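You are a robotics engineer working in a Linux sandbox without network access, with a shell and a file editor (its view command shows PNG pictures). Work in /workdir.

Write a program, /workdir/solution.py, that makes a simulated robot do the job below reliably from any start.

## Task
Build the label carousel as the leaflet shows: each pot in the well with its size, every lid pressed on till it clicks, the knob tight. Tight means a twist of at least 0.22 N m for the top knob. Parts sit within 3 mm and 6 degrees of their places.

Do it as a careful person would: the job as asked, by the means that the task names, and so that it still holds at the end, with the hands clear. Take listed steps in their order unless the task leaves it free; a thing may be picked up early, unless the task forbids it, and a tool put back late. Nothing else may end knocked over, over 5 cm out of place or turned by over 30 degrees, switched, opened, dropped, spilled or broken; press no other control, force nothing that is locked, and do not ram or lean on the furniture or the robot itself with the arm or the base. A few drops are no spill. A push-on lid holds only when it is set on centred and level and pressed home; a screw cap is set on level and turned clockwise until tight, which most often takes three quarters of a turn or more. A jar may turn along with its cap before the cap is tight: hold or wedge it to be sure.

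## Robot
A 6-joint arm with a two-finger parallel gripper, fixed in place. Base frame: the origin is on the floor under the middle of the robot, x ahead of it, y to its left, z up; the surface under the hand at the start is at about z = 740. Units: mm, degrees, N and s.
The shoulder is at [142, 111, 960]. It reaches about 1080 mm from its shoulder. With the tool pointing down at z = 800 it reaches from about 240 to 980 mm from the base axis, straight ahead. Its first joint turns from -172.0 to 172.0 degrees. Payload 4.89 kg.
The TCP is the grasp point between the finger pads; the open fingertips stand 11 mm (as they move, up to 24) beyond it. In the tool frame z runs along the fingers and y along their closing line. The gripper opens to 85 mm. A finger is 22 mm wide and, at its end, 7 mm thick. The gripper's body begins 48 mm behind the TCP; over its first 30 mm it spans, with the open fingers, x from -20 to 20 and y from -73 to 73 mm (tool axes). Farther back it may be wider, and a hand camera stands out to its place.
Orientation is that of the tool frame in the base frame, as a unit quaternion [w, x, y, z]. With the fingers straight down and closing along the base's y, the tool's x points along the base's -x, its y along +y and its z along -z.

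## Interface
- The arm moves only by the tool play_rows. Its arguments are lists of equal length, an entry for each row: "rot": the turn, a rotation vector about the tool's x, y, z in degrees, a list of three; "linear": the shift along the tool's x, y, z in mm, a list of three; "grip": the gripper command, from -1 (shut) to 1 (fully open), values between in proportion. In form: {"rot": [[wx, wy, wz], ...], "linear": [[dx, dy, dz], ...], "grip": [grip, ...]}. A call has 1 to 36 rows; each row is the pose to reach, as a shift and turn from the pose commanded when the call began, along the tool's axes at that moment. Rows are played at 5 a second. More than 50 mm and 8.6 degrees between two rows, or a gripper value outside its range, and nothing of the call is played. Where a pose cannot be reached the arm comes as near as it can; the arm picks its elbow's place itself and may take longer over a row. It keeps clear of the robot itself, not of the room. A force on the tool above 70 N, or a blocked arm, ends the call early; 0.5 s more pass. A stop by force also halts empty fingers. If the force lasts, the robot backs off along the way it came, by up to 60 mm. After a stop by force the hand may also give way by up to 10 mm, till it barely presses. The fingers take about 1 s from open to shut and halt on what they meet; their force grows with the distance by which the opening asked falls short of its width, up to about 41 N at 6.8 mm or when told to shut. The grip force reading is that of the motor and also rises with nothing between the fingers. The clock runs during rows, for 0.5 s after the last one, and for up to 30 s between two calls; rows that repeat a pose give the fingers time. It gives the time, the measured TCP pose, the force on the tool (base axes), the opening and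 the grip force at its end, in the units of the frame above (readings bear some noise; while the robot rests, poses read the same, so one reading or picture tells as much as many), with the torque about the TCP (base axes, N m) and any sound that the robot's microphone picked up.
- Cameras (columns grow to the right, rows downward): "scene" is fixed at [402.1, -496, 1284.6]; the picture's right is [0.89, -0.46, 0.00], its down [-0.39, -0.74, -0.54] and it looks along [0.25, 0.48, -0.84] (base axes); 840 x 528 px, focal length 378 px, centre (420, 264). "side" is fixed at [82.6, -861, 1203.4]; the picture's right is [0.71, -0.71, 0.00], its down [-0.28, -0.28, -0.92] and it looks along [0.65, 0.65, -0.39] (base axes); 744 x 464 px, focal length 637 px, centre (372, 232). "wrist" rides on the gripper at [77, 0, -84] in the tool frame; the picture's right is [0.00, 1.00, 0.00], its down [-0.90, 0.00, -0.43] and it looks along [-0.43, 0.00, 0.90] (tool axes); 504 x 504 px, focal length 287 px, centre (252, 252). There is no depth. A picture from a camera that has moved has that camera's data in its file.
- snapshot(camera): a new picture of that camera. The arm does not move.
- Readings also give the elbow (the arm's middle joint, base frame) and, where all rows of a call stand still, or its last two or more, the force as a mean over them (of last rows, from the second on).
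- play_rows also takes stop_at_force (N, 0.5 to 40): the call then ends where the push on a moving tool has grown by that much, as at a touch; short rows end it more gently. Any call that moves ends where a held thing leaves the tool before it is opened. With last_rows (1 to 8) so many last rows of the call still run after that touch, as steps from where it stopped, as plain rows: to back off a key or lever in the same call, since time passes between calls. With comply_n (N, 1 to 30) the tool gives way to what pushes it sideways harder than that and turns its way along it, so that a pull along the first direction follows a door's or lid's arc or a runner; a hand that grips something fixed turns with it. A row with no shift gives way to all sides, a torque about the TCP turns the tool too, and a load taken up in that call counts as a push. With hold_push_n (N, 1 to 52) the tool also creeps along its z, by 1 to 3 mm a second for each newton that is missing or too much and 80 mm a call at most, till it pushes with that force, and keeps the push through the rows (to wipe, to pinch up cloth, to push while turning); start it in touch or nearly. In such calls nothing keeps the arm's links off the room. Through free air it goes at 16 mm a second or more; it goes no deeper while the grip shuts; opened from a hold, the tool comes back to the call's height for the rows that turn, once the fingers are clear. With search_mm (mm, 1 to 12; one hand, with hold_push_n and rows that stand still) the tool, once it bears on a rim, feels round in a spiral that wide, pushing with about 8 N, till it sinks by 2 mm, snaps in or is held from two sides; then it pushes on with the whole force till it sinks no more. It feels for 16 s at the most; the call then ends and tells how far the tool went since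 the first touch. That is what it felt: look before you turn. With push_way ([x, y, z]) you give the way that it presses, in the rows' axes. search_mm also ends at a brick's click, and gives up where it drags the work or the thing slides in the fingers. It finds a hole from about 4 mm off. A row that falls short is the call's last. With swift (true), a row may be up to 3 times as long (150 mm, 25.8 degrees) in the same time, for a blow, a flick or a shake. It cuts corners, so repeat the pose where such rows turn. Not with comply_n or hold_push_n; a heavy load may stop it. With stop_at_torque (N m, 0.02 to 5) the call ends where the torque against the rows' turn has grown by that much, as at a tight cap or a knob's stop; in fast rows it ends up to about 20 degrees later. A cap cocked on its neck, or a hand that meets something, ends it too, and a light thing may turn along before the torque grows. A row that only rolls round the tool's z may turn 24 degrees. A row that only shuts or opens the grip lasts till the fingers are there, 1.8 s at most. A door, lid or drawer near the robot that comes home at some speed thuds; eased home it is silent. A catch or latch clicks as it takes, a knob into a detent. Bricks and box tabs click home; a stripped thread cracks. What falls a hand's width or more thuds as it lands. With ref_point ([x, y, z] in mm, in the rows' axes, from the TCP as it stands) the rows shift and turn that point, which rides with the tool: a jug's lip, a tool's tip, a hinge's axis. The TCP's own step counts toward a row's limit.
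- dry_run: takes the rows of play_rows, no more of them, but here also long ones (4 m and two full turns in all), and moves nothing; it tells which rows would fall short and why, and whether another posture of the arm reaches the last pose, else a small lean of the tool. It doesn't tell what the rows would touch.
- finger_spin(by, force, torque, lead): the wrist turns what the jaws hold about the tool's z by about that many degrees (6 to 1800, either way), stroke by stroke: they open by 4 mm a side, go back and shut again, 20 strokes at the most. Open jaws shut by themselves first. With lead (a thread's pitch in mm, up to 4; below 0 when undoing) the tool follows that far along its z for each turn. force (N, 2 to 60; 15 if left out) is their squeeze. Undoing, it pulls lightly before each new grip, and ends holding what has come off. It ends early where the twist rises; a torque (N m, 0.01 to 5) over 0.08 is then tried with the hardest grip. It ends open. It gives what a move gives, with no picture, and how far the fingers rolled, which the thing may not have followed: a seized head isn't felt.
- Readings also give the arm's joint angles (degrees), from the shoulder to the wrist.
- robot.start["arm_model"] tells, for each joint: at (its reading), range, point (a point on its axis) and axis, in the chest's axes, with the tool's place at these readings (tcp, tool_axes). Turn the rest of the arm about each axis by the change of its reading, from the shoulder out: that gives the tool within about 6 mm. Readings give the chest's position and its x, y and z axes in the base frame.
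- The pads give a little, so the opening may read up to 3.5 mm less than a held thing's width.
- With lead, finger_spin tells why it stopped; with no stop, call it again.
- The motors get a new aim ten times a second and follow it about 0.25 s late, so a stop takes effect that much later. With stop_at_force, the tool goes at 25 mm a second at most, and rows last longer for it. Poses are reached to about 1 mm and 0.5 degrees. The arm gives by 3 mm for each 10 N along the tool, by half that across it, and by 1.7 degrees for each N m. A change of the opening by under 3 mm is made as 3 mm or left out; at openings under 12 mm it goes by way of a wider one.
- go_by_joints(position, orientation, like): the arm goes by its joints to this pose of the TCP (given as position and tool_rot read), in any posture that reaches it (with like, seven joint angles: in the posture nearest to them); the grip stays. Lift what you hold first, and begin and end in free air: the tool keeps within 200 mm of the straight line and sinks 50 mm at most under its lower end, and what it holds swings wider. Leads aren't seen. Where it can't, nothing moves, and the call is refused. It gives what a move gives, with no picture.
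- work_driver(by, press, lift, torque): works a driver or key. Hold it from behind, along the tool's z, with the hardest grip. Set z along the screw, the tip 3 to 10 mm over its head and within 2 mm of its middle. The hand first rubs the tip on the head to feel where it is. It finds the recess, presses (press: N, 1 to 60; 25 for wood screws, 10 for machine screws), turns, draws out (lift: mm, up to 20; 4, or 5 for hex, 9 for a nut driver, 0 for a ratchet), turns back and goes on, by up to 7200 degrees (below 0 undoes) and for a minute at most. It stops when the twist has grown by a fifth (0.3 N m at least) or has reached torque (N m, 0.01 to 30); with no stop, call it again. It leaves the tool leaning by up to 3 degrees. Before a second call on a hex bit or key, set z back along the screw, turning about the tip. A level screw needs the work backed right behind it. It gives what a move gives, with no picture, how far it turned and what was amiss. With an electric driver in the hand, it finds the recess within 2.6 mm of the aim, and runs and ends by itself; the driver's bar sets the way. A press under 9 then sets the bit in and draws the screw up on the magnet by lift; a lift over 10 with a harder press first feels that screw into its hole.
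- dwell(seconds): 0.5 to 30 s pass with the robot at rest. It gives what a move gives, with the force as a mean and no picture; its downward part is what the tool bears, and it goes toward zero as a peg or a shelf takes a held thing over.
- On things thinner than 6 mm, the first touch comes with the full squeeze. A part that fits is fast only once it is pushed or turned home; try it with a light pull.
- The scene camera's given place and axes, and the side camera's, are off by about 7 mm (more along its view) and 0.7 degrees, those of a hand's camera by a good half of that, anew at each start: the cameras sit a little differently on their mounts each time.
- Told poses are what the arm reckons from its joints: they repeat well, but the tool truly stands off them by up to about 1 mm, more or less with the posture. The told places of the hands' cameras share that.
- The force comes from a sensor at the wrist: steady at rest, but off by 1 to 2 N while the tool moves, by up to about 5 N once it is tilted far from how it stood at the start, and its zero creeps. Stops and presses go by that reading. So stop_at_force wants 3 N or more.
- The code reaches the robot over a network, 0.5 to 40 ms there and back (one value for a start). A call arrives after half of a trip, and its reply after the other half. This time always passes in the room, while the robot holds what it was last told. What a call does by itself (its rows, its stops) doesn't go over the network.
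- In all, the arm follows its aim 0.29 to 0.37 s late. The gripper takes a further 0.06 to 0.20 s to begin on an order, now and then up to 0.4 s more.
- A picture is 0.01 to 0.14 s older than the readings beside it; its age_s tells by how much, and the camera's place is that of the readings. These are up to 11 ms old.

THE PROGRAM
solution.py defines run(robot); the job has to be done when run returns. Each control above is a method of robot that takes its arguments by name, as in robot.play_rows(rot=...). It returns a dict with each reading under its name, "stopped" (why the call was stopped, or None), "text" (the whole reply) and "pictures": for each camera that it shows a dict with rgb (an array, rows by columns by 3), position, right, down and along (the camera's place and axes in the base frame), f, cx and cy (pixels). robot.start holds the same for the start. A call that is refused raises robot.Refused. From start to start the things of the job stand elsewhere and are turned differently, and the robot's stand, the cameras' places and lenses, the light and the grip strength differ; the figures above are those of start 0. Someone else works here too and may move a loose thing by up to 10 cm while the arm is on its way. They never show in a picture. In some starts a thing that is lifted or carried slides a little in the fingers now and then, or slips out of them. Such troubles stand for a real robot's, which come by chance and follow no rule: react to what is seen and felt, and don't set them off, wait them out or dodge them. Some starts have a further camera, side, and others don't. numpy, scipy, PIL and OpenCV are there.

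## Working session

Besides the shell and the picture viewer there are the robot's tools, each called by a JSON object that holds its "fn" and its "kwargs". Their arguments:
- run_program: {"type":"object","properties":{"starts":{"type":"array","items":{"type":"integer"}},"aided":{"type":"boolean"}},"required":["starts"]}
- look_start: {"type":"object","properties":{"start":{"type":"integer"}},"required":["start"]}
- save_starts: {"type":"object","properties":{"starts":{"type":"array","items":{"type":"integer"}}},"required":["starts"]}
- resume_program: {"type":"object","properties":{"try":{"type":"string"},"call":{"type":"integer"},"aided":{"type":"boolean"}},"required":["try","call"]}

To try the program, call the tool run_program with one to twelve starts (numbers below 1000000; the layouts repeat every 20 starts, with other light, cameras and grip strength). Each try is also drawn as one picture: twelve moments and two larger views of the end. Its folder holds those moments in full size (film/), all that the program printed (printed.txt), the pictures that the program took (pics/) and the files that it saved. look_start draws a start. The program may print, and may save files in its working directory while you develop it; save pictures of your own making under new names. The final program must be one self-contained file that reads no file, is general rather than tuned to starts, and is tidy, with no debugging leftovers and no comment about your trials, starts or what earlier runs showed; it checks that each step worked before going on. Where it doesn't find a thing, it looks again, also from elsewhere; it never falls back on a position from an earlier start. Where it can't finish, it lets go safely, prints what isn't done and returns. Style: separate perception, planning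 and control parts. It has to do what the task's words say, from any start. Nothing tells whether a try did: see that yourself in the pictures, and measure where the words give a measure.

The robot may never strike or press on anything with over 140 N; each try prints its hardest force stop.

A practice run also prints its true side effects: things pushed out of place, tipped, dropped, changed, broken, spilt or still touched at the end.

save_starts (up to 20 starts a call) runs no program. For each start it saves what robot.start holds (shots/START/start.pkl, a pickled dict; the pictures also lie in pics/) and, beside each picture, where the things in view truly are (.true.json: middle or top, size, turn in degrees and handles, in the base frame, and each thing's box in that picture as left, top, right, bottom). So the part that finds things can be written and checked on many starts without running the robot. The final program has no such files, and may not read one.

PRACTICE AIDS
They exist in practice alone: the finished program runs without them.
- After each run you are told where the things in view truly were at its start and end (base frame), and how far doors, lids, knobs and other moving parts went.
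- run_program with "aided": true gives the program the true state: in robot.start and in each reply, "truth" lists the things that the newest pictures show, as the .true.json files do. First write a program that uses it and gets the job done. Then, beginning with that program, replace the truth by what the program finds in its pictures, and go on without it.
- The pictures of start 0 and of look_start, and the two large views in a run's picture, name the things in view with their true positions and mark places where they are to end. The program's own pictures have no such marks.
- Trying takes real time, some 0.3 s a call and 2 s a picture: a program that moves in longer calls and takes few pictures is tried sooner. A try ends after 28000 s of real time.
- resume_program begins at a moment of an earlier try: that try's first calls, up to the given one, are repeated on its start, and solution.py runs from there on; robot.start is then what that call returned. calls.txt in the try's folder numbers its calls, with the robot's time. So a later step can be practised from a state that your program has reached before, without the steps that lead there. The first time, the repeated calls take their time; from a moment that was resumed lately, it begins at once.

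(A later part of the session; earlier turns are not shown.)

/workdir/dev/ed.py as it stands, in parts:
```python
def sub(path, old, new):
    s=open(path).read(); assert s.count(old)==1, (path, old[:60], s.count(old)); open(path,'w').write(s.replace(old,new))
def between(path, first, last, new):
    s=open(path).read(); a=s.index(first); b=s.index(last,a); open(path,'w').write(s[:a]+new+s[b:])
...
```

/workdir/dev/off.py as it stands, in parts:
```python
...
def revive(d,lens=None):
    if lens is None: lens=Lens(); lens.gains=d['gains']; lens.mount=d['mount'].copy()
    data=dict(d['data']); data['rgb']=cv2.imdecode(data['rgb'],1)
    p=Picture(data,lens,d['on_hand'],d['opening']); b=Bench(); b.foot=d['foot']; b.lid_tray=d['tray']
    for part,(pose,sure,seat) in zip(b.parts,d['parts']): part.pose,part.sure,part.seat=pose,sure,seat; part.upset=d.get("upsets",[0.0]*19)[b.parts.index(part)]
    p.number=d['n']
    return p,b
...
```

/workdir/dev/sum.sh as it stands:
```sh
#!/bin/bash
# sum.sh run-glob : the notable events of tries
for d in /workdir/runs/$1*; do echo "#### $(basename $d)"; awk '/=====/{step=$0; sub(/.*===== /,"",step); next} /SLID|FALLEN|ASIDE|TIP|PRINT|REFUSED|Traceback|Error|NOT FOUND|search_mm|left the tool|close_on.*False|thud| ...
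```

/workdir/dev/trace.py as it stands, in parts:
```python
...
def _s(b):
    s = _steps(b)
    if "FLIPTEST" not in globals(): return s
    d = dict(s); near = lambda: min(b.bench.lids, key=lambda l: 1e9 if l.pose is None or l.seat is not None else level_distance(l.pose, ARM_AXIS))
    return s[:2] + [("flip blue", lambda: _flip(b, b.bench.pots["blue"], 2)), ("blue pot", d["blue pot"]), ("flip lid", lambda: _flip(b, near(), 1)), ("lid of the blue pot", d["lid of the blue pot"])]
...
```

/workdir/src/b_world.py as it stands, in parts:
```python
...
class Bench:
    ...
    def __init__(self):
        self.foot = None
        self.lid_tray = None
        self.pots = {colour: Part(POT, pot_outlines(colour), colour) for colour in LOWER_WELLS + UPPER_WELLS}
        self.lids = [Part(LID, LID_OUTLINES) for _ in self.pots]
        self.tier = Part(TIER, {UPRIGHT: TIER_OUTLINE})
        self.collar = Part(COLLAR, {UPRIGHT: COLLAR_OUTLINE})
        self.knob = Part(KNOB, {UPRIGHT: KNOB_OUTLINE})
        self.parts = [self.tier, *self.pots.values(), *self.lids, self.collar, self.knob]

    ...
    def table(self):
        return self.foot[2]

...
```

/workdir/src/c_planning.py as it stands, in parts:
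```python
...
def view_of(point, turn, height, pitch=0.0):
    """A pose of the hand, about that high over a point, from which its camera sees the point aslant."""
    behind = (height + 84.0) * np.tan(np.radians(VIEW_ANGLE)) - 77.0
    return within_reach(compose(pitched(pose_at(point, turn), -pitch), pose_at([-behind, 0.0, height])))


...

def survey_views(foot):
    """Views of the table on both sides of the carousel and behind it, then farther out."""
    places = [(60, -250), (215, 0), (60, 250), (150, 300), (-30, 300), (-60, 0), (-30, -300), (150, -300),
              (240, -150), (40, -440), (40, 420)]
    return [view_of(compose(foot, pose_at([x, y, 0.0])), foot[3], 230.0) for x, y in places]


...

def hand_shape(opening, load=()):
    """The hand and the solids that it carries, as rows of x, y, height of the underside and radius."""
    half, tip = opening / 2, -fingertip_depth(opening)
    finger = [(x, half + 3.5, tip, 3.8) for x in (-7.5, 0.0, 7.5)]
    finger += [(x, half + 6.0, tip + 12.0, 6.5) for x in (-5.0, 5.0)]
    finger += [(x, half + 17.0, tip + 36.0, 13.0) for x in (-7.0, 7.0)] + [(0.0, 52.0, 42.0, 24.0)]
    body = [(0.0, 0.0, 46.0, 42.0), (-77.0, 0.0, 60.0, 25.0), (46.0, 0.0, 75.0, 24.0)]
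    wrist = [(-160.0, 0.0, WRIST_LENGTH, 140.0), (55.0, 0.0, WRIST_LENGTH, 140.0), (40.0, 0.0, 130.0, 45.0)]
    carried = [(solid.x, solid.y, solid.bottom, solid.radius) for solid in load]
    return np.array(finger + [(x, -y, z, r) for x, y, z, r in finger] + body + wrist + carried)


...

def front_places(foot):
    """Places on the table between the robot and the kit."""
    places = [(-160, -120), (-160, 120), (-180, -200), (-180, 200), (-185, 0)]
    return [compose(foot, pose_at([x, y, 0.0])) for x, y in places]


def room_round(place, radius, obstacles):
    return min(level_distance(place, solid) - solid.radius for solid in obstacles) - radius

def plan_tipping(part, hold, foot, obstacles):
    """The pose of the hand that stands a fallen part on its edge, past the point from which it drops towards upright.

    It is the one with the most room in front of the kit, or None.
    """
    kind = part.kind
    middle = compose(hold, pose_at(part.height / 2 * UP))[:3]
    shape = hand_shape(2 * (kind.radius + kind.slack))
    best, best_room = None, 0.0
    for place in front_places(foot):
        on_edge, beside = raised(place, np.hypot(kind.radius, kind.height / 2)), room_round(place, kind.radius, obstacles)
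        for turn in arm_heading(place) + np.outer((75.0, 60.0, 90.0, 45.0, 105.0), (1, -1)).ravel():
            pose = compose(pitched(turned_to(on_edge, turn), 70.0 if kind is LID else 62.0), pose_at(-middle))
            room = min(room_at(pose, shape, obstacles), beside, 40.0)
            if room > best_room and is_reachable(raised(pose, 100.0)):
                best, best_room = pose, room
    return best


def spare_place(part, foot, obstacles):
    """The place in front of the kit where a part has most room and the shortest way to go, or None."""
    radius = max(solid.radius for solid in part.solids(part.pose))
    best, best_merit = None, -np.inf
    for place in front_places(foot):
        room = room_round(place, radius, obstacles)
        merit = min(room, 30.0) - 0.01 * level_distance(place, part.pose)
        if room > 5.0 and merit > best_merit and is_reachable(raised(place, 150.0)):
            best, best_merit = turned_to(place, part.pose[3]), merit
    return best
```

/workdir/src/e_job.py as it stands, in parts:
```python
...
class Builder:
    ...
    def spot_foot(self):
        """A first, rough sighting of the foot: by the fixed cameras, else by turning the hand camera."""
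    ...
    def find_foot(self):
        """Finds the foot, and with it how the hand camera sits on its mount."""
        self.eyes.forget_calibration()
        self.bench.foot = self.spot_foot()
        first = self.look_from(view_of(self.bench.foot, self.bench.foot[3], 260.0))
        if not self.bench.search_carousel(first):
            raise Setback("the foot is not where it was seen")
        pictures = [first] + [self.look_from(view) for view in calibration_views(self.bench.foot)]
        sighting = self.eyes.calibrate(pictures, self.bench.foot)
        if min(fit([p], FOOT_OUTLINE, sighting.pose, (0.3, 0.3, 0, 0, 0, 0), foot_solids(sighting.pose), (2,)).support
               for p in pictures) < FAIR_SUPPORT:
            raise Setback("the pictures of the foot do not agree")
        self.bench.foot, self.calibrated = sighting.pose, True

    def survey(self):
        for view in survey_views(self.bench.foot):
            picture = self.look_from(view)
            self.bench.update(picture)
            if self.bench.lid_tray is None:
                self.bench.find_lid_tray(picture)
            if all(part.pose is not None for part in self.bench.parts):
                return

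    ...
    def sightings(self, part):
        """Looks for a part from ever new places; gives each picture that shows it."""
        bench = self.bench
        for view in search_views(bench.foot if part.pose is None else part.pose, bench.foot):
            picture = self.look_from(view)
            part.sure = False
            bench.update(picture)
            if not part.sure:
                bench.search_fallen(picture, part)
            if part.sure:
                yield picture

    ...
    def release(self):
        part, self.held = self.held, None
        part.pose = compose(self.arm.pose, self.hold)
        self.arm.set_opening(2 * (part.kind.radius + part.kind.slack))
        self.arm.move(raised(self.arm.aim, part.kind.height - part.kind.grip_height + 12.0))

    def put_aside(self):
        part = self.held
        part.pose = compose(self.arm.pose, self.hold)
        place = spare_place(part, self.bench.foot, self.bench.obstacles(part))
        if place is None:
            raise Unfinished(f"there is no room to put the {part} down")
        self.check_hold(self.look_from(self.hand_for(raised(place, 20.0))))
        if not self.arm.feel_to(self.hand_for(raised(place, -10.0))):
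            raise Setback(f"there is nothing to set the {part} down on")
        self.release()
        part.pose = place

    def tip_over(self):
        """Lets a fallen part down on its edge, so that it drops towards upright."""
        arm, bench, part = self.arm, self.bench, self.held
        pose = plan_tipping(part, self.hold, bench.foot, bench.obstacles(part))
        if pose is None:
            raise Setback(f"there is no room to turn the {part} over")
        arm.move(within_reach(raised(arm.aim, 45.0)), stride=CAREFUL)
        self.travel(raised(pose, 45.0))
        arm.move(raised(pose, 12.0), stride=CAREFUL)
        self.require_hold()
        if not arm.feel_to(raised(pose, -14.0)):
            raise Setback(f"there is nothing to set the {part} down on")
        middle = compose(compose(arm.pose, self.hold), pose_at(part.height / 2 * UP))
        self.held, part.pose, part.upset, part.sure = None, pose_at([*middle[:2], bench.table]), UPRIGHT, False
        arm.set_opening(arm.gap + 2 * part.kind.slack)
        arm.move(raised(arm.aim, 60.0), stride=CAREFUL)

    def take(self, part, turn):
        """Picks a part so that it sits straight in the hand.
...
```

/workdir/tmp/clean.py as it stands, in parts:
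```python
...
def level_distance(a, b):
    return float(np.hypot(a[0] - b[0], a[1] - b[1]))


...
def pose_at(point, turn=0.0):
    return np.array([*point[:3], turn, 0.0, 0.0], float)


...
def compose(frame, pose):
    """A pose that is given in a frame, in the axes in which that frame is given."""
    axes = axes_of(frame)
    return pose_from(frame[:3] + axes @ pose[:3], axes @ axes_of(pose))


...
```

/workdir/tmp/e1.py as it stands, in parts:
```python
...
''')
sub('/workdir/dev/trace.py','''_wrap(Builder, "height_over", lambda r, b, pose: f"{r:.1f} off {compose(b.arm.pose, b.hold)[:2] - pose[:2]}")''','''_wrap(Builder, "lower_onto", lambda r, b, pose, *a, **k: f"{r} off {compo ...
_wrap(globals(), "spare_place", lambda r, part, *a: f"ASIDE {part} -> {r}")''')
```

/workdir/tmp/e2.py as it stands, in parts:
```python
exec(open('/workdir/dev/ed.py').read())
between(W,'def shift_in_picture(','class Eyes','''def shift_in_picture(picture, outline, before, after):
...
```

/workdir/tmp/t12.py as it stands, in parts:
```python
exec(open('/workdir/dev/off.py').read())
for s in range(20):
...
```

{"fn": "run_program", "kwargs": {"starts": [5049,7051]}}

```text
start 5049: the program ran to its end; ended at 843 s after 451 calls; force stops 0; side effects: none; picture: runs/026_start5049/film.png
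truly, at the start (base frame, mm): carousel foot middle [591.0, -375.0, 804.0], turned -87.0 degrees; upper tier middle [841.0, -379.0, 762.0], turned -84.0 degrees; label pot middle [655.0, -135.0, 762.0], turned -109.0 degrees; label pot middle [575.0, -217.0, 762.0], turned -75.0 degrees; label pot middle [735.0, -53.0, 762.0], turned -90.0 degrees; label pot middle [575.0, -53.0, 762.0], turned -108.0 degrees; label pot middle [735.0, -135.0, 762.0], turned -94.0 degrees; label pot middle [575.0, -135.0, 762.0], turned -75.0 degrees; label pot middle [655.0, -217.0, 762.0], turned -106.0 degrees; label pot middle [655.0, -53.0, 762.0], turned -67.0 degrees; collar middle [575.0, -543.0, 748.0], turned -90.0 degrees; pot lid middle [575.0, -625.0, 749.0], turned 180.0 degrees; pot lid middle [575.0, -707.0, 749.0], turned 180.0 degrees; pot lid middle [655.0, -543.0, 749.0], turned 180.0 degrees; pot lid middle [655.0, -625.0, 749.0], turned 180.0 degrees; pot lid middle [655.0, -707.0, 749.0], turned 180.0 degrees
truly, at the end (base frame, mm): carousel foot middle [650.0, -368.0, 804.0], turned -87.0 degrees; upper tier middle [651.0, -368.0, 828.0], turned -87.0 degrees; label pot middle [609.0, -331.0, 772.0], turned -109.0 degrees; label pot middle [614.0, -409.0, 772.0], turned -76.0 degrees; label pot middle [692.0, -406.0, 772.0], turned -90.0 degrees; label pot middle [688.0, -328.0, 772.0], turned -108.0 degrees; label pot middle [610.0, -331.0, 828.0], turned -97.0 degrees; label pot middle [613.0, -411.0, 828.0], turned -76.0 degrees; label pot middle [693.0, -407.0, 828.0], turned -106.0 degrees; label pot middle [688.0, -327.0, 828.0], turned -66.0 degrees; collar middle [650.0, -369.0, 854.0], turned -90.0 degrees; pot lid middle [614.0, -409.0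, 788.0], turned 180.0 degrees; pot lid middle [693.0, -407.0, 844.0], turned -180.0 degrees; pot lid middle [692.0, -406.0, 788.0], turned 150.0 degrees; pot lid middle [688.0, -328.0, 788.0], turned -180.0 degrees; pot lid middle [688.0, -327.0, 844.0], turned -179.0 degrees
finding the foot: the pictures of the foot do not agree
The carousel is built.
clock 842.7 calls 451 cpu 28

start 7051: the program ran to its end; ended at 799 s after 400 calls; force stops 0; side effects: none; picture: runs/026_start7051/film.png
truly, at the start (base frame, mm): carousel foot middle [617.0, -167.0, 804.0], turned -90.0 degrees; upper tier middle [820.0, -182.0, 762.0], turned -93.0 degrees; label pot middle [655.0, 65.0, 762.0], turned -109.0 degrees; label pot middle [575.0, -17.0, 762.0], turned -75.0 degrees; label pot middle [735.0, 147.0, 762.0], turned -90.0 degrees; label pot middle [575.0, 147.0, 762.0], turned -108.0 degrees; label pot middle [735.0, 65.0, 762.0], turned -94.0 degrees; label pot middle [575.0, 65.0, 762.0], turned -75.0 degrees; label pot middle [655.0, -17.0, 762.0], turned -106.0 degrees; label pot middle [655.0, 147.0, 762.0], turned -67.0 degrees; collar middle [575.0, -343.0, 748.0], turned -90.0 degrees; pot lid middle [575.0, -425.0, 749.0], turned 180.0 degrees; pot lid middle [575.0, -507.0, 749.0], turned 180.0 degrees; pot lid middle [655.0, -343.0, 749.0], turned 180.0 degrees; pot lid middle [655.0, -425.0, 749.0], turned 180.0 degrees; pot lid middle [655.0, -507.0, 749.0], turned 180.0 degrees
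truly, at the end (base frame, mm): carousel foot middle [617.0, -167.0, 804.0], turned -90.0 degrees; upper tier middle [617.0, -167.0, 828.0], turned -90.0 degrees; label pot middle [578.0, -129.0, 772.0], turned -108.0 degrees; label pot middle [578.0, -208.0, 772.0], turned -75.0 degrees; label pot middle [658.0, -207.0, 772.0], turned -90.0 degrees; label pot middle [657.0, -128.0, 772.0], turned -108.0 degrees; label pot middle [578.0, -129.0, 828.0], turned -95.0 degrees; label pot middle [578.0, -206.0, 828.0], turned -76.0 degrees; label pot middle [658.0, -207.0, 828.0], turned -104.0 degrees; label pot middle [658.0, -127.0, 828.0], turned -67.0 degrees; collar middle [618.0, -168.0, 854.0], turned -90.0 degrees; pot lid middle [658.0, -207.0, 788.0], turned 180.0 degrees; pot lid middle [657.0, -128.0, 788.0], turned 150.0 degrees; pot lid middle [578.0, -208.0, 788.0], turned -150.0 degrees; pot lid middle [578.0, -129.0, 788.0], turned 180.0 degrees; pot lid middle [578.0, -206.0, 844.0], turned -180.0 degrees
The carousel is built.
clock 799.3 calls 400 cpu 27
```

```bash
cd /workdir; dev/sum.sh 026 220; sed -n 1,75p runs/026_start5049/log.txt | cut -c1-200
```

```text
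#### 026_start5049
finding the foot: [ 16   25.3] PRINT finding the foot: the pictures of the foot do not agree
finding the parts: [ 34   53.2] fit <find_plate> pics[34] [ 839.1 -381.5  740.8    5.8    0.     0. ] d[-0.5 -0.9  1.1  0.8  0.   0. ] s0.49 (0.0s)
finding the parts: [ 36   60.2] fit <find_plate> pics[36] [ 839.8 -380.2  740.2    5.8    0.     0. ] d[-0.9  0.3  0.5  0.8  0.   0. ] s0.93 (0.0s)
lid of the purple pot: [352  688.4] spare_place ASIDE lid -> [ 464.9 -379.   739.7   26.     0.     0. ] (0.0s)
lid of the teal pot: [387  742.8] spare_place ASIDE lid -> [ 464.9 -379.   739.7   18.2    0.     0. ] (0.0s)
lid of the orange pot: [422  796.5] spare_place ASIDE lid -> [ 464.9 -379.   739.7  -42.     0.     0. ] (0.0s)
lid of the orange pot: [450  841.4] PRINT The carousel is built.
1.2 1.1 1.1 1.2 0.4 1.8 1.8 1.8 1.7 
clock 842.7 calls 451 cpu 28
#### 026_start7051
finding the parts: [ 18   29.1] fit <find_plate> pics[18] [ 817.  -182.5  741.7   -3.5    0.     0. ] d[-0.9 -1.7  2.3  1.5  0.   0. ] s0.42 (0.0s)
finding the parts: [ 20   36.4] fit <find_plate> pics[20] [ 818.  -181.3  740.2   -3.4    0.     0. ] d[ 0.5 -1.   0.8  1.6  0.   0. ] s0.90 (0.0s)
lid of the orange pot: [399  797.9] PRINT The carousel is built.
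0.4 0.6 0.8 0.7 -0.1 1.1 1.1 1.2 1.3 
clock 799.3 calls 400 cpu 27
[  0    0.0] ===== finding the foot
[  1    0.0]   snap scene
[  1    0.0] fit <find_plate> pics[''] [ 594.4 -365.7  755.     3.     0.     0. ] d[-7.5 -2.3 15.  -2.   0.   0. ] s0.84 (0.0s)
[  2    2.8]   play n5  [ 488.5 -371.4  999.8    2.9    0.2    0.2] F [0.28, -0.31, -0.26] Tz 0.01 gap 85.1 0.1
[  3    2.8]   snap wrist
[  3    2.8] fit <find_plate> pics[3] [ 592.6 -375.1  737.2    2.9    0.     0. ] d[ 4.3  0.2 -2.8 -2.1  0.   0. ] s1.00 (0.0s)
[  4    8.4]   play n19  [ 621.5 -337.2  912.4 -126.9    0.1    0.2] F [0.0, -0.16, -0.14] Tz 0.01 gap 85.1 0.0
[  5    8.4]   snap wrist
[  6   12.1]   play n15  [ 601.9 -384.2  911.9  -10.4   -0.2    0. ] F [-0.1, 0.3, 0.0] Tz 0.03 gap 85.1 0.0
[  7   15.5]   play n14  [ 587.  -422.7  912.2   83.     0.1   -0.1] F [0.11, 0.25, -0.16] Tz 0.0 gap 85.1 0.1
[  8   15.5]   snap wrist
[  9   19.2]   play n15  [ 496.1 -379.9  886.7    2.8    0.8  -20. ] F [-0.46, 0.05, 0.0] Tz -0.04 gap 85.1 0.1
[ 10   19.2]   snap wrist
[ 11   21.5]   play n8  [ 613.3 -374.   918.     3.1   -1.4   24.8] F [0.41, 0.08, 0.23] Tz 0.06 gap 85.1 0.1
[ 12   21.5]   snap wrist
[ 13   23.4]   play n6  [ 576.  -305.8  932.     2.7   -0.3   -0.1] F [0.09, -0.1, -0.19] Tz 0.01 gap 85.1 0.0
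[ 14   23.4]   snap wrist
[ 15   25.3]   play n6  [ 582.9 -445.6  931.8    2.9   -0.1   -0. ] F [0.03, -0.36, -0.27] Tz 0.01 gap 85.1 0.0
[ 16   25.3]   snap wrist
[ 16   25.3] fit <calibrate> pics[3, 5, 8, 10, 12, 14, 16] [ 597.2 -373.2  740.     2.9    0.     0. ] d[ 4.6  1.9 -0.  -0.   0.   0. ] s0.14 (0.3s)
[ 16   25.3] calibrate mount [1.66, 4.18, 0.63, -0.24, 0.01, 0.02] gains [0.8999999761581421, 0.9700000286102295, 1.0499999523162842] (0.3s)
[ 16   25.3] fit <<genexpr>> pics[3] [ 597.3 -373.2  740.     2.9    0.     0. ] d[0.1 0.  0.  0.  0.  0. ] s0.88 (0.0s)
[ 16   25.3] fit <<genexpr>> pics[5] [ 597.3 -373.2  740.     2.9    0.     0. ] d[ 0. -0.  0.  0.  0.  0.] s0.05 (0.0s)
[ 16   25.3] fit <<genexpr>> pics[8] [ 597.3 -373.2  740.     2.9    0.     0. ] d[0. 0. 0. 0. 0. 0.] s0.04 (0.0s)
[ 16   25.3] fit <<genexpr>> pics[10] [ 597.2 -373.2  740.     2.9    0.     0. ] d[-0.  0.  0.  0.  0.  0.] s0.00 (0.0s)
[ 16   25.3] fit <<genexpr>> pics[12] [ 597.2 -373.2  740.     2.9    0.     0. ] d[0. 0. 0. 0. 0. 0.] s0.00 (0.0s)
[ 16   25.3] fit <<genexpr>> pics[14] [ 597.2 -373.2  740.     2.9    0.     0. ] d[0. 0. 0. 0. 0. 0.] s0.00 (0.0s)
[ 16   25.3] fit <<genexpr>> pics[16] [ 597.2 -373.2  740.     2.9    0.     0. ] d[0. 0. 0. 0. 0. 0.] s0.00 (0.0s)
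[ 16   25.3] PRINT finding the foot: the pictures of the foot do not agree
[ 17   25.3]   snap scene
[ 17   25.3] fit <find_plate> pics[''] [ 655.1 -358.5  753.5    3.     0.     0. ] d[-6.7 -3.2 13.5 -2.   0.   0. ] s0.80 (0.0s)
[ 18   28.5]   play n5  [ 549.  -363.8  999.3    2.9   -0.1   -0. ] F [-0.73, 0.17, 0.06] Tz 0.01 gap 85.1 0.1
[ 19   28.5]   snap wrist
[ 19   28.5] fit <find_plate> pics[19] [ 650.9 -367.9  738.     3.1    0.     0. ] d[ 0.8  1.5 -2.  -1.9  0.   0. ] s0.92 (0.0s)
[ 20   33.8]   play n18  [ 676.9 -327.8  911.8 -122.8   -0.     0.3] F [0.0, -0.4, -0.13] Tz 0.01 gap 85.1 0.0
[ 21   33.8]   snap wrist
[ 22   37.5]   play n15  [ 661.  -376.4  911.9   -6.2    0.2   -0. ] F [-0.1, -0.2, 0.1] Tz -0.02 gap 85.1 0.1
[ 23   41.0]   play n14  [ 648.2 -415.5  911.9   86.9    0.1    0.1] F [-0.24, -0.11, -0.25] Tz 0.01 gap 85.1 0.0
[ 24   41.0]   snap wrist
[ 25   44.7]   play n15  [ 555.  -372.6  886.6    3.     1.1  -20. ] F [-0.41, 0.0, -0.23] Tz -0.02 gap 85.1 0.1
[ 26   44.7]   snap wrist
[ 27   47.0]   play n8  [ 671.5 -366.8  917.6    3.2   -1.2   24.9] F [0.3, -0.12, 0.41] Tz 0.05 gap 85.1 0.1
[ 28   47.0]   snap wrist
[ 29   48.9]   play n6  [ 633.6 -298.5  931.7    3.1    0.1    0. ] F [0.2, -0.07, -0.06] Tz 0.0 gap 85.1 0.1
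[ 30   48.9]   snap wrist
[ 31   50.8]   play n6  [ 641.4 -438.9  932.2    3.1    0.1    0. ] F [0.04, -0.72, -0.03] Tz 0.01 gap 85.1 0.1
[ 32   50.8]   snap wrist
[ 32   50.8] fit <calibrate> pics[19, 21, 24, 26, 28, 30, 32] [ 649.7 -369.   739.7    3.1    0.     0. ] d[-1.3 -1.2 -0.3  0.   0.   0. ] s0.93 (0.2s)
[ 32   50.8] calibrate mount [-1.27, -0.46, -3.14, 0.01, 0.01, -0.04] gains [0.8999999761581421, 0.9800000190734863, 1.059999942779541] (0.2s)
[ 32   50.8] fit <<genexpr>> pics[19] [ 649.5 -369.1  739.7    3.1    0.     0. ] d[-0.1 -0.1  0.   0.   0.   0. ] s0.89 (0.0s)
[ 32   50.8] fit <<genexpr>> pics[21] [ 649.7 -369.1  739.7    3.1    0.     0. ] d[ 0.1 -0.   0.   0.   0.   0. ] s0.88 (0.0s)
[ 32   50.8] fit <<genexpr>> pics[24] [ 649.7 -369.   739.7    3.1    0.     0. ] d[0.  0.1 0.  0.  0.  0. ] s0.93 (0.0s)
[ 32   50.8] fit <<genexpr>> pics[26] [ 649.7 -369.2  739.7    3.1    0.     0. ] d[ 0.  -0.2  0.   0.   0.   0. ] s0.92 (0.0s)
[ 32   50.8] fit <<genexpr>> pics[28] [ 649.7 -369.   739.7    3.1    0.     0. ] d[0. 0. 0. 0. 0. 0.] s1.00 (0.0s)
[ 32   50.8] fit <<genexpr>> pics[30] [ 649.7 -368.9  739.7    3.1    0.     0. ] d[0.  0.2 0.  0.  0.  0. ] s0.91 (0.0s)
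[ 32   50.8] fit <<genexpr>> pics[32] [ 649.6 -369.1  739.7    3.1    0.     0. ] d[-0.1 -0.   0.   0.   0.   0. ] s0.91 (0.0s)
[ 32   50.8] ===== finding the parts
[ 33   53.2]   play n7  [ 633.5 -620.7  969.7    3.1    0.1    0.1] F [-0.11, -0.11, 0.1] Tz 0.01 gap 85.1 0.0
[ 34   53.2]   snap wrist
[ 34   53.2] fit <find_plate> pics[34] [ 839.1 -381.5  740.8    5.8    0.     0. ] d[-0.5 -0.9  1.1  0.8  0.   0. ] s0.49 (0.0s)
[ 34   53.2] search lid upset 0.0 [ 574.3 -626.2  744.6    0.     0.     0. ] s1.00 levels 1 (0.3s)
[ 34   53.2] search lid upset 0.0 [ 734.  -544.4  743.5    0.     0.     0. ] s0.98 levels 1 (0.3s)
[ 34   53.2] search lid upset 0.0 [ 654.3 -626.2  743.7    0.     0.     0. ] s0.97 levels 1 (0.2s)
[ 34   53.2] search lid upset 0.0 [ 654.2 -544.5  743.7    0.     0.     0. ] s0.97 levels 1 (0.2s)
[ 34   53.2] search lid upset 0.0 [ 734.1 -626.2  743.5    0.     0.     0. ] s0.97 levels 1 (0.2s)
[ 34   53.2] search lid upset 0.0 [ 734.  -708.   743.9    0.     0.     0. ] s0.96 levels 1 (0.2s)
[ 34   53.2] search lid upset 0.0 [ 574.4 -708.1  743.9    0.     0.     0. ] s0.94 levels 1 (0.2s)
[ 34   53.2] search lid upset 0.0 [ 654.2 -708.   744.1    0.     0.     0. ] s0.94 levels 1 (0.2s)
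[ 34   53.2] search collar upset 0.0 [ 574.5 -544.6  745.     0.     0.     0. ] s1.00 levels 1 (0.1s)
[ 34   53.2] update unsure: tier,red pot,yellow pot,green pot,blue pot,teal pot,orange pot,purple pot,pink pot,knob (4.5s)
[ 34   53.2] find_lid_tray [ 655.3 -626.2  739.7   -0.     0.     0. ] (0.0s)
[ 35   60.2]   play n10  [ 774.2 -362.3  969.6    3.1    0.1    0.1] F [0.15, 0.2, 0.02] Tz 0.0 gap 85.1 0.0
[ 36   60.2]   snap wrist
[ 36   60.2] fit <find_plate> pics[36] [ 839.8 -380.2  740.2    5.8    0.     0. ] d[-0.9  0.3  0.5  0.8  0.   0. ] s0.93 (0.0s)
[ 36   60.2] search tier upset 0.0 [ 839.8 -380.2  740.3    5.9    0.     0. ] s0.93 levels 1 (0.5s)
```

View /workdir/runs/026_start5049/film.png

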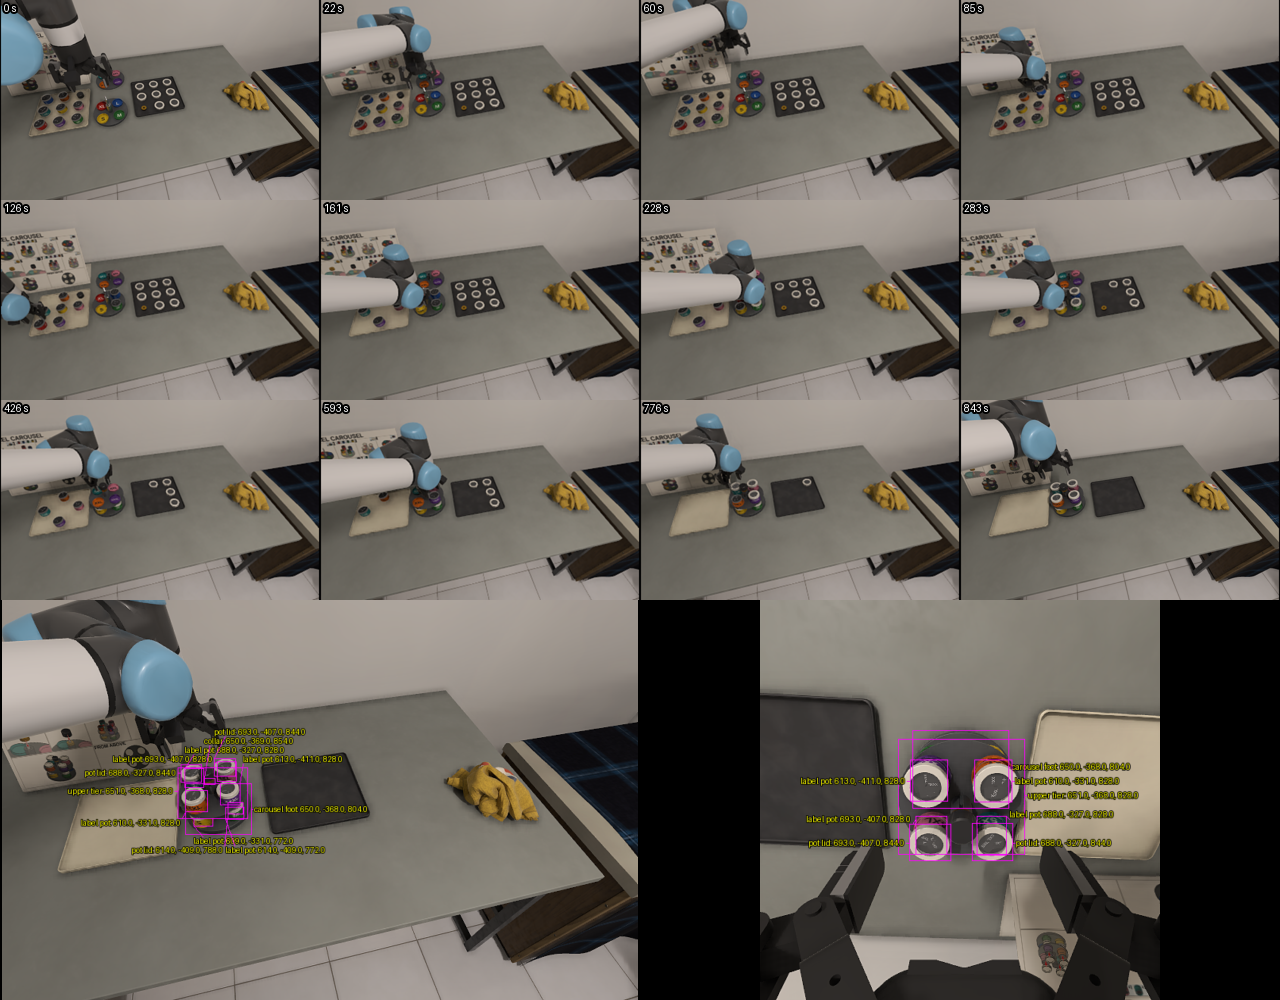

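```bash
cd /workdir; cat > tmp/e3.py <<'EOF'
exec(open('/workdir/dev/ed.py').read())
sub(W,'''        self.foot = None
''','''        self.foot = None
        self.centre = None  # of the kit: where the foot was first seen
''')
sub(J,'''        self.bench.foot = self.spot_foot()
''','''        self.bench.foot = self.spot_foot()
        if self.bench.centre is None:
            self.bench.centre = self.bench.foot
''')
sub(J,'spare_place(part, self.bench.foot,','spare_place(part, self.bench.centre,')
sub(J,'plan_tipping(part, self.hold, bench.foot,','plan_tipping(part, self.hold, bench.centre,')
sub(J,'survey_views(self.bench.foot)','survey_views(self.bench.centre)')
sub(J,'search_views(bench.foot if part.pose is None else part.pose, bench.foot)','search_views(bench.centre if part.pose is None else part.pose, bench.centre)')
between(L,'def survey_views(','def hand_shape(','''def survey_views(centre):
    """Views of the table on both sides of the kit's centre and behind it, then farther out."""
    places = [(60, -250), (215, 0), (60, 250), (150, 300), (-30, 300), (-60, 0), (-30, -300), (150, -300),
              (240, -150), (40, -440), (40, 420)]
    return [view_of(compose(centre, pose_at([x, y, 0.0])), centre[3], 230.0) for x, y in places]


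def search_views(place, centre):
    """Views of a place from several sides, then of the whole table."""
    near = [view_of(place, centre[3] + turn, height) for turn, height in ((0, 150), (-60, 200), (50, 200))]
    return near + sorted(survey_views(centre), key=lambda view: level_distance(view, place))


''')
s=open(L).read()
s=s.replace('def front_places(foot):','def front_places(centre):').replace('compose(foot, pose_at([x, y, 0.0])) for x, y in places]\n\n\ndef room_round','compose(centre, pose_at([x, y, 0.0])) for x, y in places]\n\n\ndef room_round').replace('front_places(foot)','front_places(centre)').replace('def plan_tipping(part, hold, foot,','def plan_tipping(part, hold, centre,').replace('def spare_place(part, foot,','def spare_place(part, centre,')
open(L,'w').write(s)
sub('/workdir/dev/trace.py','''    if "FLIPTEST" not in globals(): return s
''','''    if "ASIDETEST" in globals():
        d = dict(s)
        def lean(part):
            real, first = globals()["grasp_pose"], part.pose
            globals()["grasp_pose"] = lambda p, turn, l: real(p, turn, max(l, ASIDETEST) if level_distance(p.pose, first) < 20 else l)
            try: b.take(part, b.bench.foot[3]); b.release()
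            finally: globals()["grasp_pose"] = real
        B = b.bench
        return s[:2] + [("lean pot", lambda: lean(B.pots["blue"])), ("blue pot", d["blue pot"]), ("lean collar", lambda: lean(B.collar)), ("lean knob", lambda: lean(B.knob)), ("lean tier", lambda: lean(B.tier))] + [(n, d[n]) for n in ("upper tier", "collar", "knob")]
    if "FLIPTEST" not in globals(): return s
''')
sub('/workdir/dev/off.py',"b.foot=d['foot'];","b.foot=b.centre=d['foot'];")
EOF
python tmp/e3.py; grep -n "foot" src/c_planning.py; dev/build.sh 'ASIDETEST=24.0'
```

```text
53:def calibration_views(foot):
54:    wells, heading = raised(foot, FOOT_PLATE + WELL_DEPTH)[:3], arm_heading(foot)
55:    aside = [wells + 45.0 * unit(foot[3]) + 70.0 * side * unit(foot[3] + 90.0) for side in (1, -1)]
57:            view_of(wells, foot[3], 150.0, 20.0), view_of(wells, foot[3], 150.0, -25.0),
58:            view_of(aside[0], foot[3], 170.0), view_of(aside[1], foot[3], 170.0)]
1567 tmp/clean.py
```

{"fn": "run_program", "kwargs": {"starts": [5049,7051,35,37]}}

```text
start 5049: the program ran to its end; ended at 443 s after 184 calls; force stops 0; side effects: none; picture: runs/027_start5049/film.png
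truly, at the start (base frame, mm): carousel foot middle [591.0, -375.0, 804.0], turned -87.0 degrees; upper tier middle [841.0, -379.0, 762.0], turned -84.0 degrees; label pot middle [655.0, -135.0, 762.0], turned -109.0 degrees; label pot middle [575.0, -217.0, 762.0], turned -75.0 degrees; label pot middle [735.0, -53.0, 762.0], turned -90.0 degrees; label pot middle [575.0, -53.0, 762.0], turned -108.0 degrees; label pot middle [735.0, -135.0, 762.0], turned -94.0 degrees; label pot middle [575.0, -135.0, 762.0], turned -75.0 degrees; label pot middle [655.0, -217.0, 762.0], turned -106.0 degrees; label pot middle [655.0, -53.0, 762.0], turned -67.0 degrees; collar middle [575.0, -543.0, 748.0], turned -90.0 degrees; pot lid middle [575.0, -625.0, 749.0], turned 180.0 degrees; pot lid middle [575.0, -707.0, 749.0], turned 180.0 degrees; pot lid middle [655.0, -543.0, 749.0], turned 180.0 degrees; pot lid middle [655.0, -625.0, 749.0], turned 180.0 degrees; pot lid middle [655.0, -707.0, 749.0], turned 180.0 degrees
truly, at the end (base frame, mm): carousel foot middle [591.0, -375.0, 804.0], turned -87.0 degrees; upper tier middle [592.0, -375.0, 828.0], turned -87.0 degrees; label pot middle [655.0, -135.0, 762.0], turned -109.0 degrees; label pot middle [575.0, -217.0, 762.0], turned -75.0 degrees; label pot middle [634.0, -411.0, 772.0], turned -91.0 degrees; label pot middle [575.0, -53.0, 762.0], turned -108.0 degrees; label pot middle [735.0, -135.0, 762.0], turned -94.0 degrees; label pot middle [575.0, -135.0, 762.0], turned -75.0 degrees; label pot middle [655.0, -217.0, 762.0], turned -106.0 degrees; label pot middle [655.0, -53.0, 762.0], turned -67.0 degrees; collar middle [592.0, -374.0, 854.0], turned -91.0 degrees; pot lid middle [575.0, -625.0, 749.0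], turned -180.0 degrees; pot lid middle [575.0, -707.0, 749.0], turned -180.0 degrees; pot lid middle [655.0, -543.0, 749.0], turned -180.0 degrees; pot lid middle [655.0, -625.0, 749.0], turned -180.0 degrees; pot lid middle [655.0, -707.0, 749.0], turned -180.0 degrees
The carousel is built.
clock 443.0 calls 184 cpu 15

start 7051: the program ran to its end; ended at 461 s after 182 calls; force stops 0; side effects: none; picture: runs/027_start7051/film.png
truly, at the start (base frame, mm): carousel foot middle [617.0, -167.0, 804.0], turned -90.0 degrees; upper tier middle [820.0, -182.0, 762.0], turned -93.0 degrees; label pot middle [655.0, 65.0, 762.0], turned -109.0 degrees; label pot middle [575.0, -17.0, 762.0], turned -75.0 degrees; label pot middle [735.0, 147.0, 762.0], turned -90.0 degrees; label pot middle [575.0, 147.0, 762.0], turned -108.0 degrees; label pot middle [735.0, 65.0, 762.0], turned -94.0 degrees; label pot middle [575.0, 65.0, 762.0], turned -75.0 degrees; label pot middle [655.0, -17.0, 762.0], turned -106.0 degrees; label pot middle [655.0, 147.0, 762.0], turned -67.0 degrees; collar middle [575.0, -343.0, 748.0], turned -90.0 degrees; pot lid middle [575.0, -425.0, 749.0], turned 180.0 degrees; pot lid middle [575.0, -507.0, 749.0], turned 180.0 degrees; pot lid middle [655.0, -343.0, 749.0], turned 180.0 degrees; pot lid middle [655.0, -425.0, 749.0], turned 180.0 degrees; pot lid middle [655.0, -507.0, 749.0], turned 180.0 degrees
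truly, at the end (base frame, mm): carousel foot middle [617.0, -167.0, 804.0], turned -90.0 degrees; upper tier middle [617.0, -167.0, 828.0], turned -90.0 degrees; label pot middle [655.0, 65.0, 762.0], turned -109.0 degrees; label pot middle [575.0, -17.0, 762.0], turned -75.0 degrees; label pot middle [657.0, -207.0, 772.0], turned -126.0 degrees; label pot middle [575.0, 147.0, 762.0], turned -108.0 degrees; label pot middle [735.0, 65.0, 762.0], turned -94.0 degrees; label pot middle [575.0, 65.0, 762.0], turned -75.0 degrees; label pot middle [655.0, -17.0, 762.0], turned -106.0 degrees; label pot middle [655.0, 147.0, 762.0], turned -67.0 degrees; collar middle [617.0, -167.0, 854.0], turned -90.0 degrees; pot lid middle [575.0, -425.0, 749.0], turned 180.0 degrees; pot lid middle [575.0, -507.0, 749.0], turned 180.0 degrees; pot lid middle [655.0, -343.0, 749.0], turned 180.0 degrees; pot lid middle [655.0, -425.0, 749.0], turned 180.0 degrees; pot lid middle [655.0, -507.0, 749.0], turned 180.0 degrees
The carousel is built.
clock 460.6 calls 182 cpu 20

start 35: the program ran to its end; ended at 453 s after 191 calls; force stops 0; side effects: none; picture: runs/027_start35/film.png
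truly, at the start (base frame, mm): carousel foot middle [660.0, -141.0, 804.0], turned -91.0 degrees; upper tier middle [855.0, -130.0, 762.0], turned -90.0 degrees; label pot middle [671.0, 130.0, 762.0], turned -123.0 degrees; label pot middle [573.0, 71.0, 762.0], turned -90.0 degrees; label pot middle [769.0, 190.0, 762.0], turned -104.0 degrees; label pot middle [614.0, 230.0, 762.0], turned -123.0 degrees; label pot middle [748.0, 110.0, 762.0], turned -109.0 degrees; label pot middle [593.0, 150.0, 762.0], turned -90.0 degrees; label pot middle [650.0, 51.0, 762.0], turned -120.0 degrees; label pot middle [691.0, 210.0, 762.0], turned -82.0 degrees; collar middle [625.0, -293.0, 748.0], turned -90.0 degrees; pot lid middle [625.0, -375.0, 749.0], turned 180.0 degrees; pot lid middle [625.0, -457.0, 749.0], turned 180.0 degrees; pot lid middle [705.0, -293.0, 749.0], turned 180.0 degrees; pot lid middle [705.0, -375.0, 749.0], turned 180.0 degrees; pot lid middle [705.0, -457.0, 749.0], turned 180.0 degrees
truly, at the end (base frame, mm): carousel foot middle [660.0, -141.0, 804.0], turned -91.0 degrees; upper tier middle [660.0, -141.0, 828.0], turned -92.0 degrees; label pot middle [671.0, 130.0, 762.0], turned -123.0 degrees; label pot middle [573.0, 71.0, 762.0], turned -90.0 degrees; label pot middle [698.0, -181.0, 772.0], turned -103.0 degrees; label pot middle [614.0, 230.0, 762.0], turned -123.0 degrees; label pot middle [748.0, 110.0, 762.0], turned -109.0 degrees; label pot middle [593.0, 150.0, 762.0], turned -90.0 degrees; label pot middle [650.0, 51.0, 762.0], turned -120.0 degrees; label pot middle [691.0, 210.0, 762.0], turned -82.0 degrees; collar middle [660.0, -141.0, 854.0], turned -90.0 degrees; pot lid middle [625.0, -375.0, 749.0], turned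 180.0 degrees; pot lid middle [625.0, -457.0, 749.0], turned 180.0 degrees; pot lid middle [705.0, -293.0, 749.0], turned 180.0 degrees; pot lid middle [705.0, -375.0, 749.0], turned 180.0 degrees; pot lid middle [705.0, -457.0, 749.0], turned 180.0 degrees
The carousel is built.
clock 452.9 calls 191 cpu 19

start 37: the program ran to its end; ended at 120 s after 90 calls; force stops 0; side effects: pot l is still touched; picture: runs/027_start37/film.png
truly, at the start (base frame, mm): carousel foot middle [330.0, 487.0, 804.0], turned 3.0 degrees; upper tier middle [329.0, 719.0, 762.0], turned -1.0 degrees; label pot middle [87.0, 529.0, 762.0], turned -18.0 degrees; label pot middle [170.0, 450.0, 762.0], turned 15.0 degrees; label pot middle [4.0, 608.0, 762.0], turned 1.0 degrees; label pot middle [6.0, 448.0, 762.0], turned -17.0 degrees; label pot middle [86.0, 609.0, 762.0], turned -3.0 degrees; label pot middle [88.0, 449.0, 762.0], turned 16.0 degrees; label pot middle [169.0, 530.0, 762.0], turned -15.0 degrees; label pot middle [5.0, 528.0, 762.0], turned 23.0 degrees; collar middle [493.0, 475.0, 748.0], turned 0.0 degrees; pot lid middle [575.0, 475.0, 749.0], turned -90.0 degrees; pot lid middle [657.0, 475.0, 749.0], turned -90.0 degrees; pot lid middle [493.0, 555.0, 749.0], turned -90.0 degrees; pot lid middle [575.0, 555.0, 749.0], turned -90.0 degrees; pot lid middle [657.0, 555.0, 749.0], turned -90.0 degrees
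truly, at the end (base frame, mm): carousel foot middle [318.0, 403.0, 804.0], turned 4.0 degrees; upper tier middle [329.0, 719.0, 762.0], turned -1.0 degrees; label pot middle [87.0, 529.0, 762.0], turned -18.0 degrees; label pot middle [170.0, 450.0, 762.0], turned 15.0 degrees; label pot middle [117.0, 340.0, 844.0], turned 1.0 degrees; label pot middle [6.0, 448.0, 762.0], turned -17.0 degrees; label pot middle [86.0, 609.0, 762.0], turned -3.0 degrees; label pot middle [88.0, 449.0, 762.0], turned 16.0 degrees; label pot middle [169.0, 530.0, 762.0], turned -15.0 degrees; label pot middle [5.0, 528.0, 762.0], turned 23.0 degrees; collar middle [493.0, 475.0, 748.0], turned 0.0 degrees; pot lid middle [575.0, 475.0, 749.0], turned -90.0 degrees; pot lid middle [657.0, 475.0, 749.0], turned -90.0 degrees; pot lid middle [493.0, 555.0, 749.0], turned -90.0 degrees; pot lid middle [575.0, 555.0, 749.0], turned -90.0 degrees; pot lid middle [657.0, 555.0, 749.0], turned -90.0 degrees
finding the foot: the pictures of the foot do not agree
lean pot: there is nothing to set the blue pot down on
lean pot: there is nothing to set the blue pot down on
lean pot: there is nothing to set the blue pot down on
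lean pot: there is nothing to set the blue pot down on
lean pot: there is nothing to set the blue pot down on
lean pot: there is nothing to set the blue pot down on
lean pot: there is nothing to set the blue pot down on
Stopped: 7 attempts failed. Not done: lean pot, blue pot, lean collar, lean knob, lean tier, upper tier, collar, knob.
The hand could not withdraw: there is nothing to set the blue pot down on.
clock 119.8 calls 90 cpu 14
```

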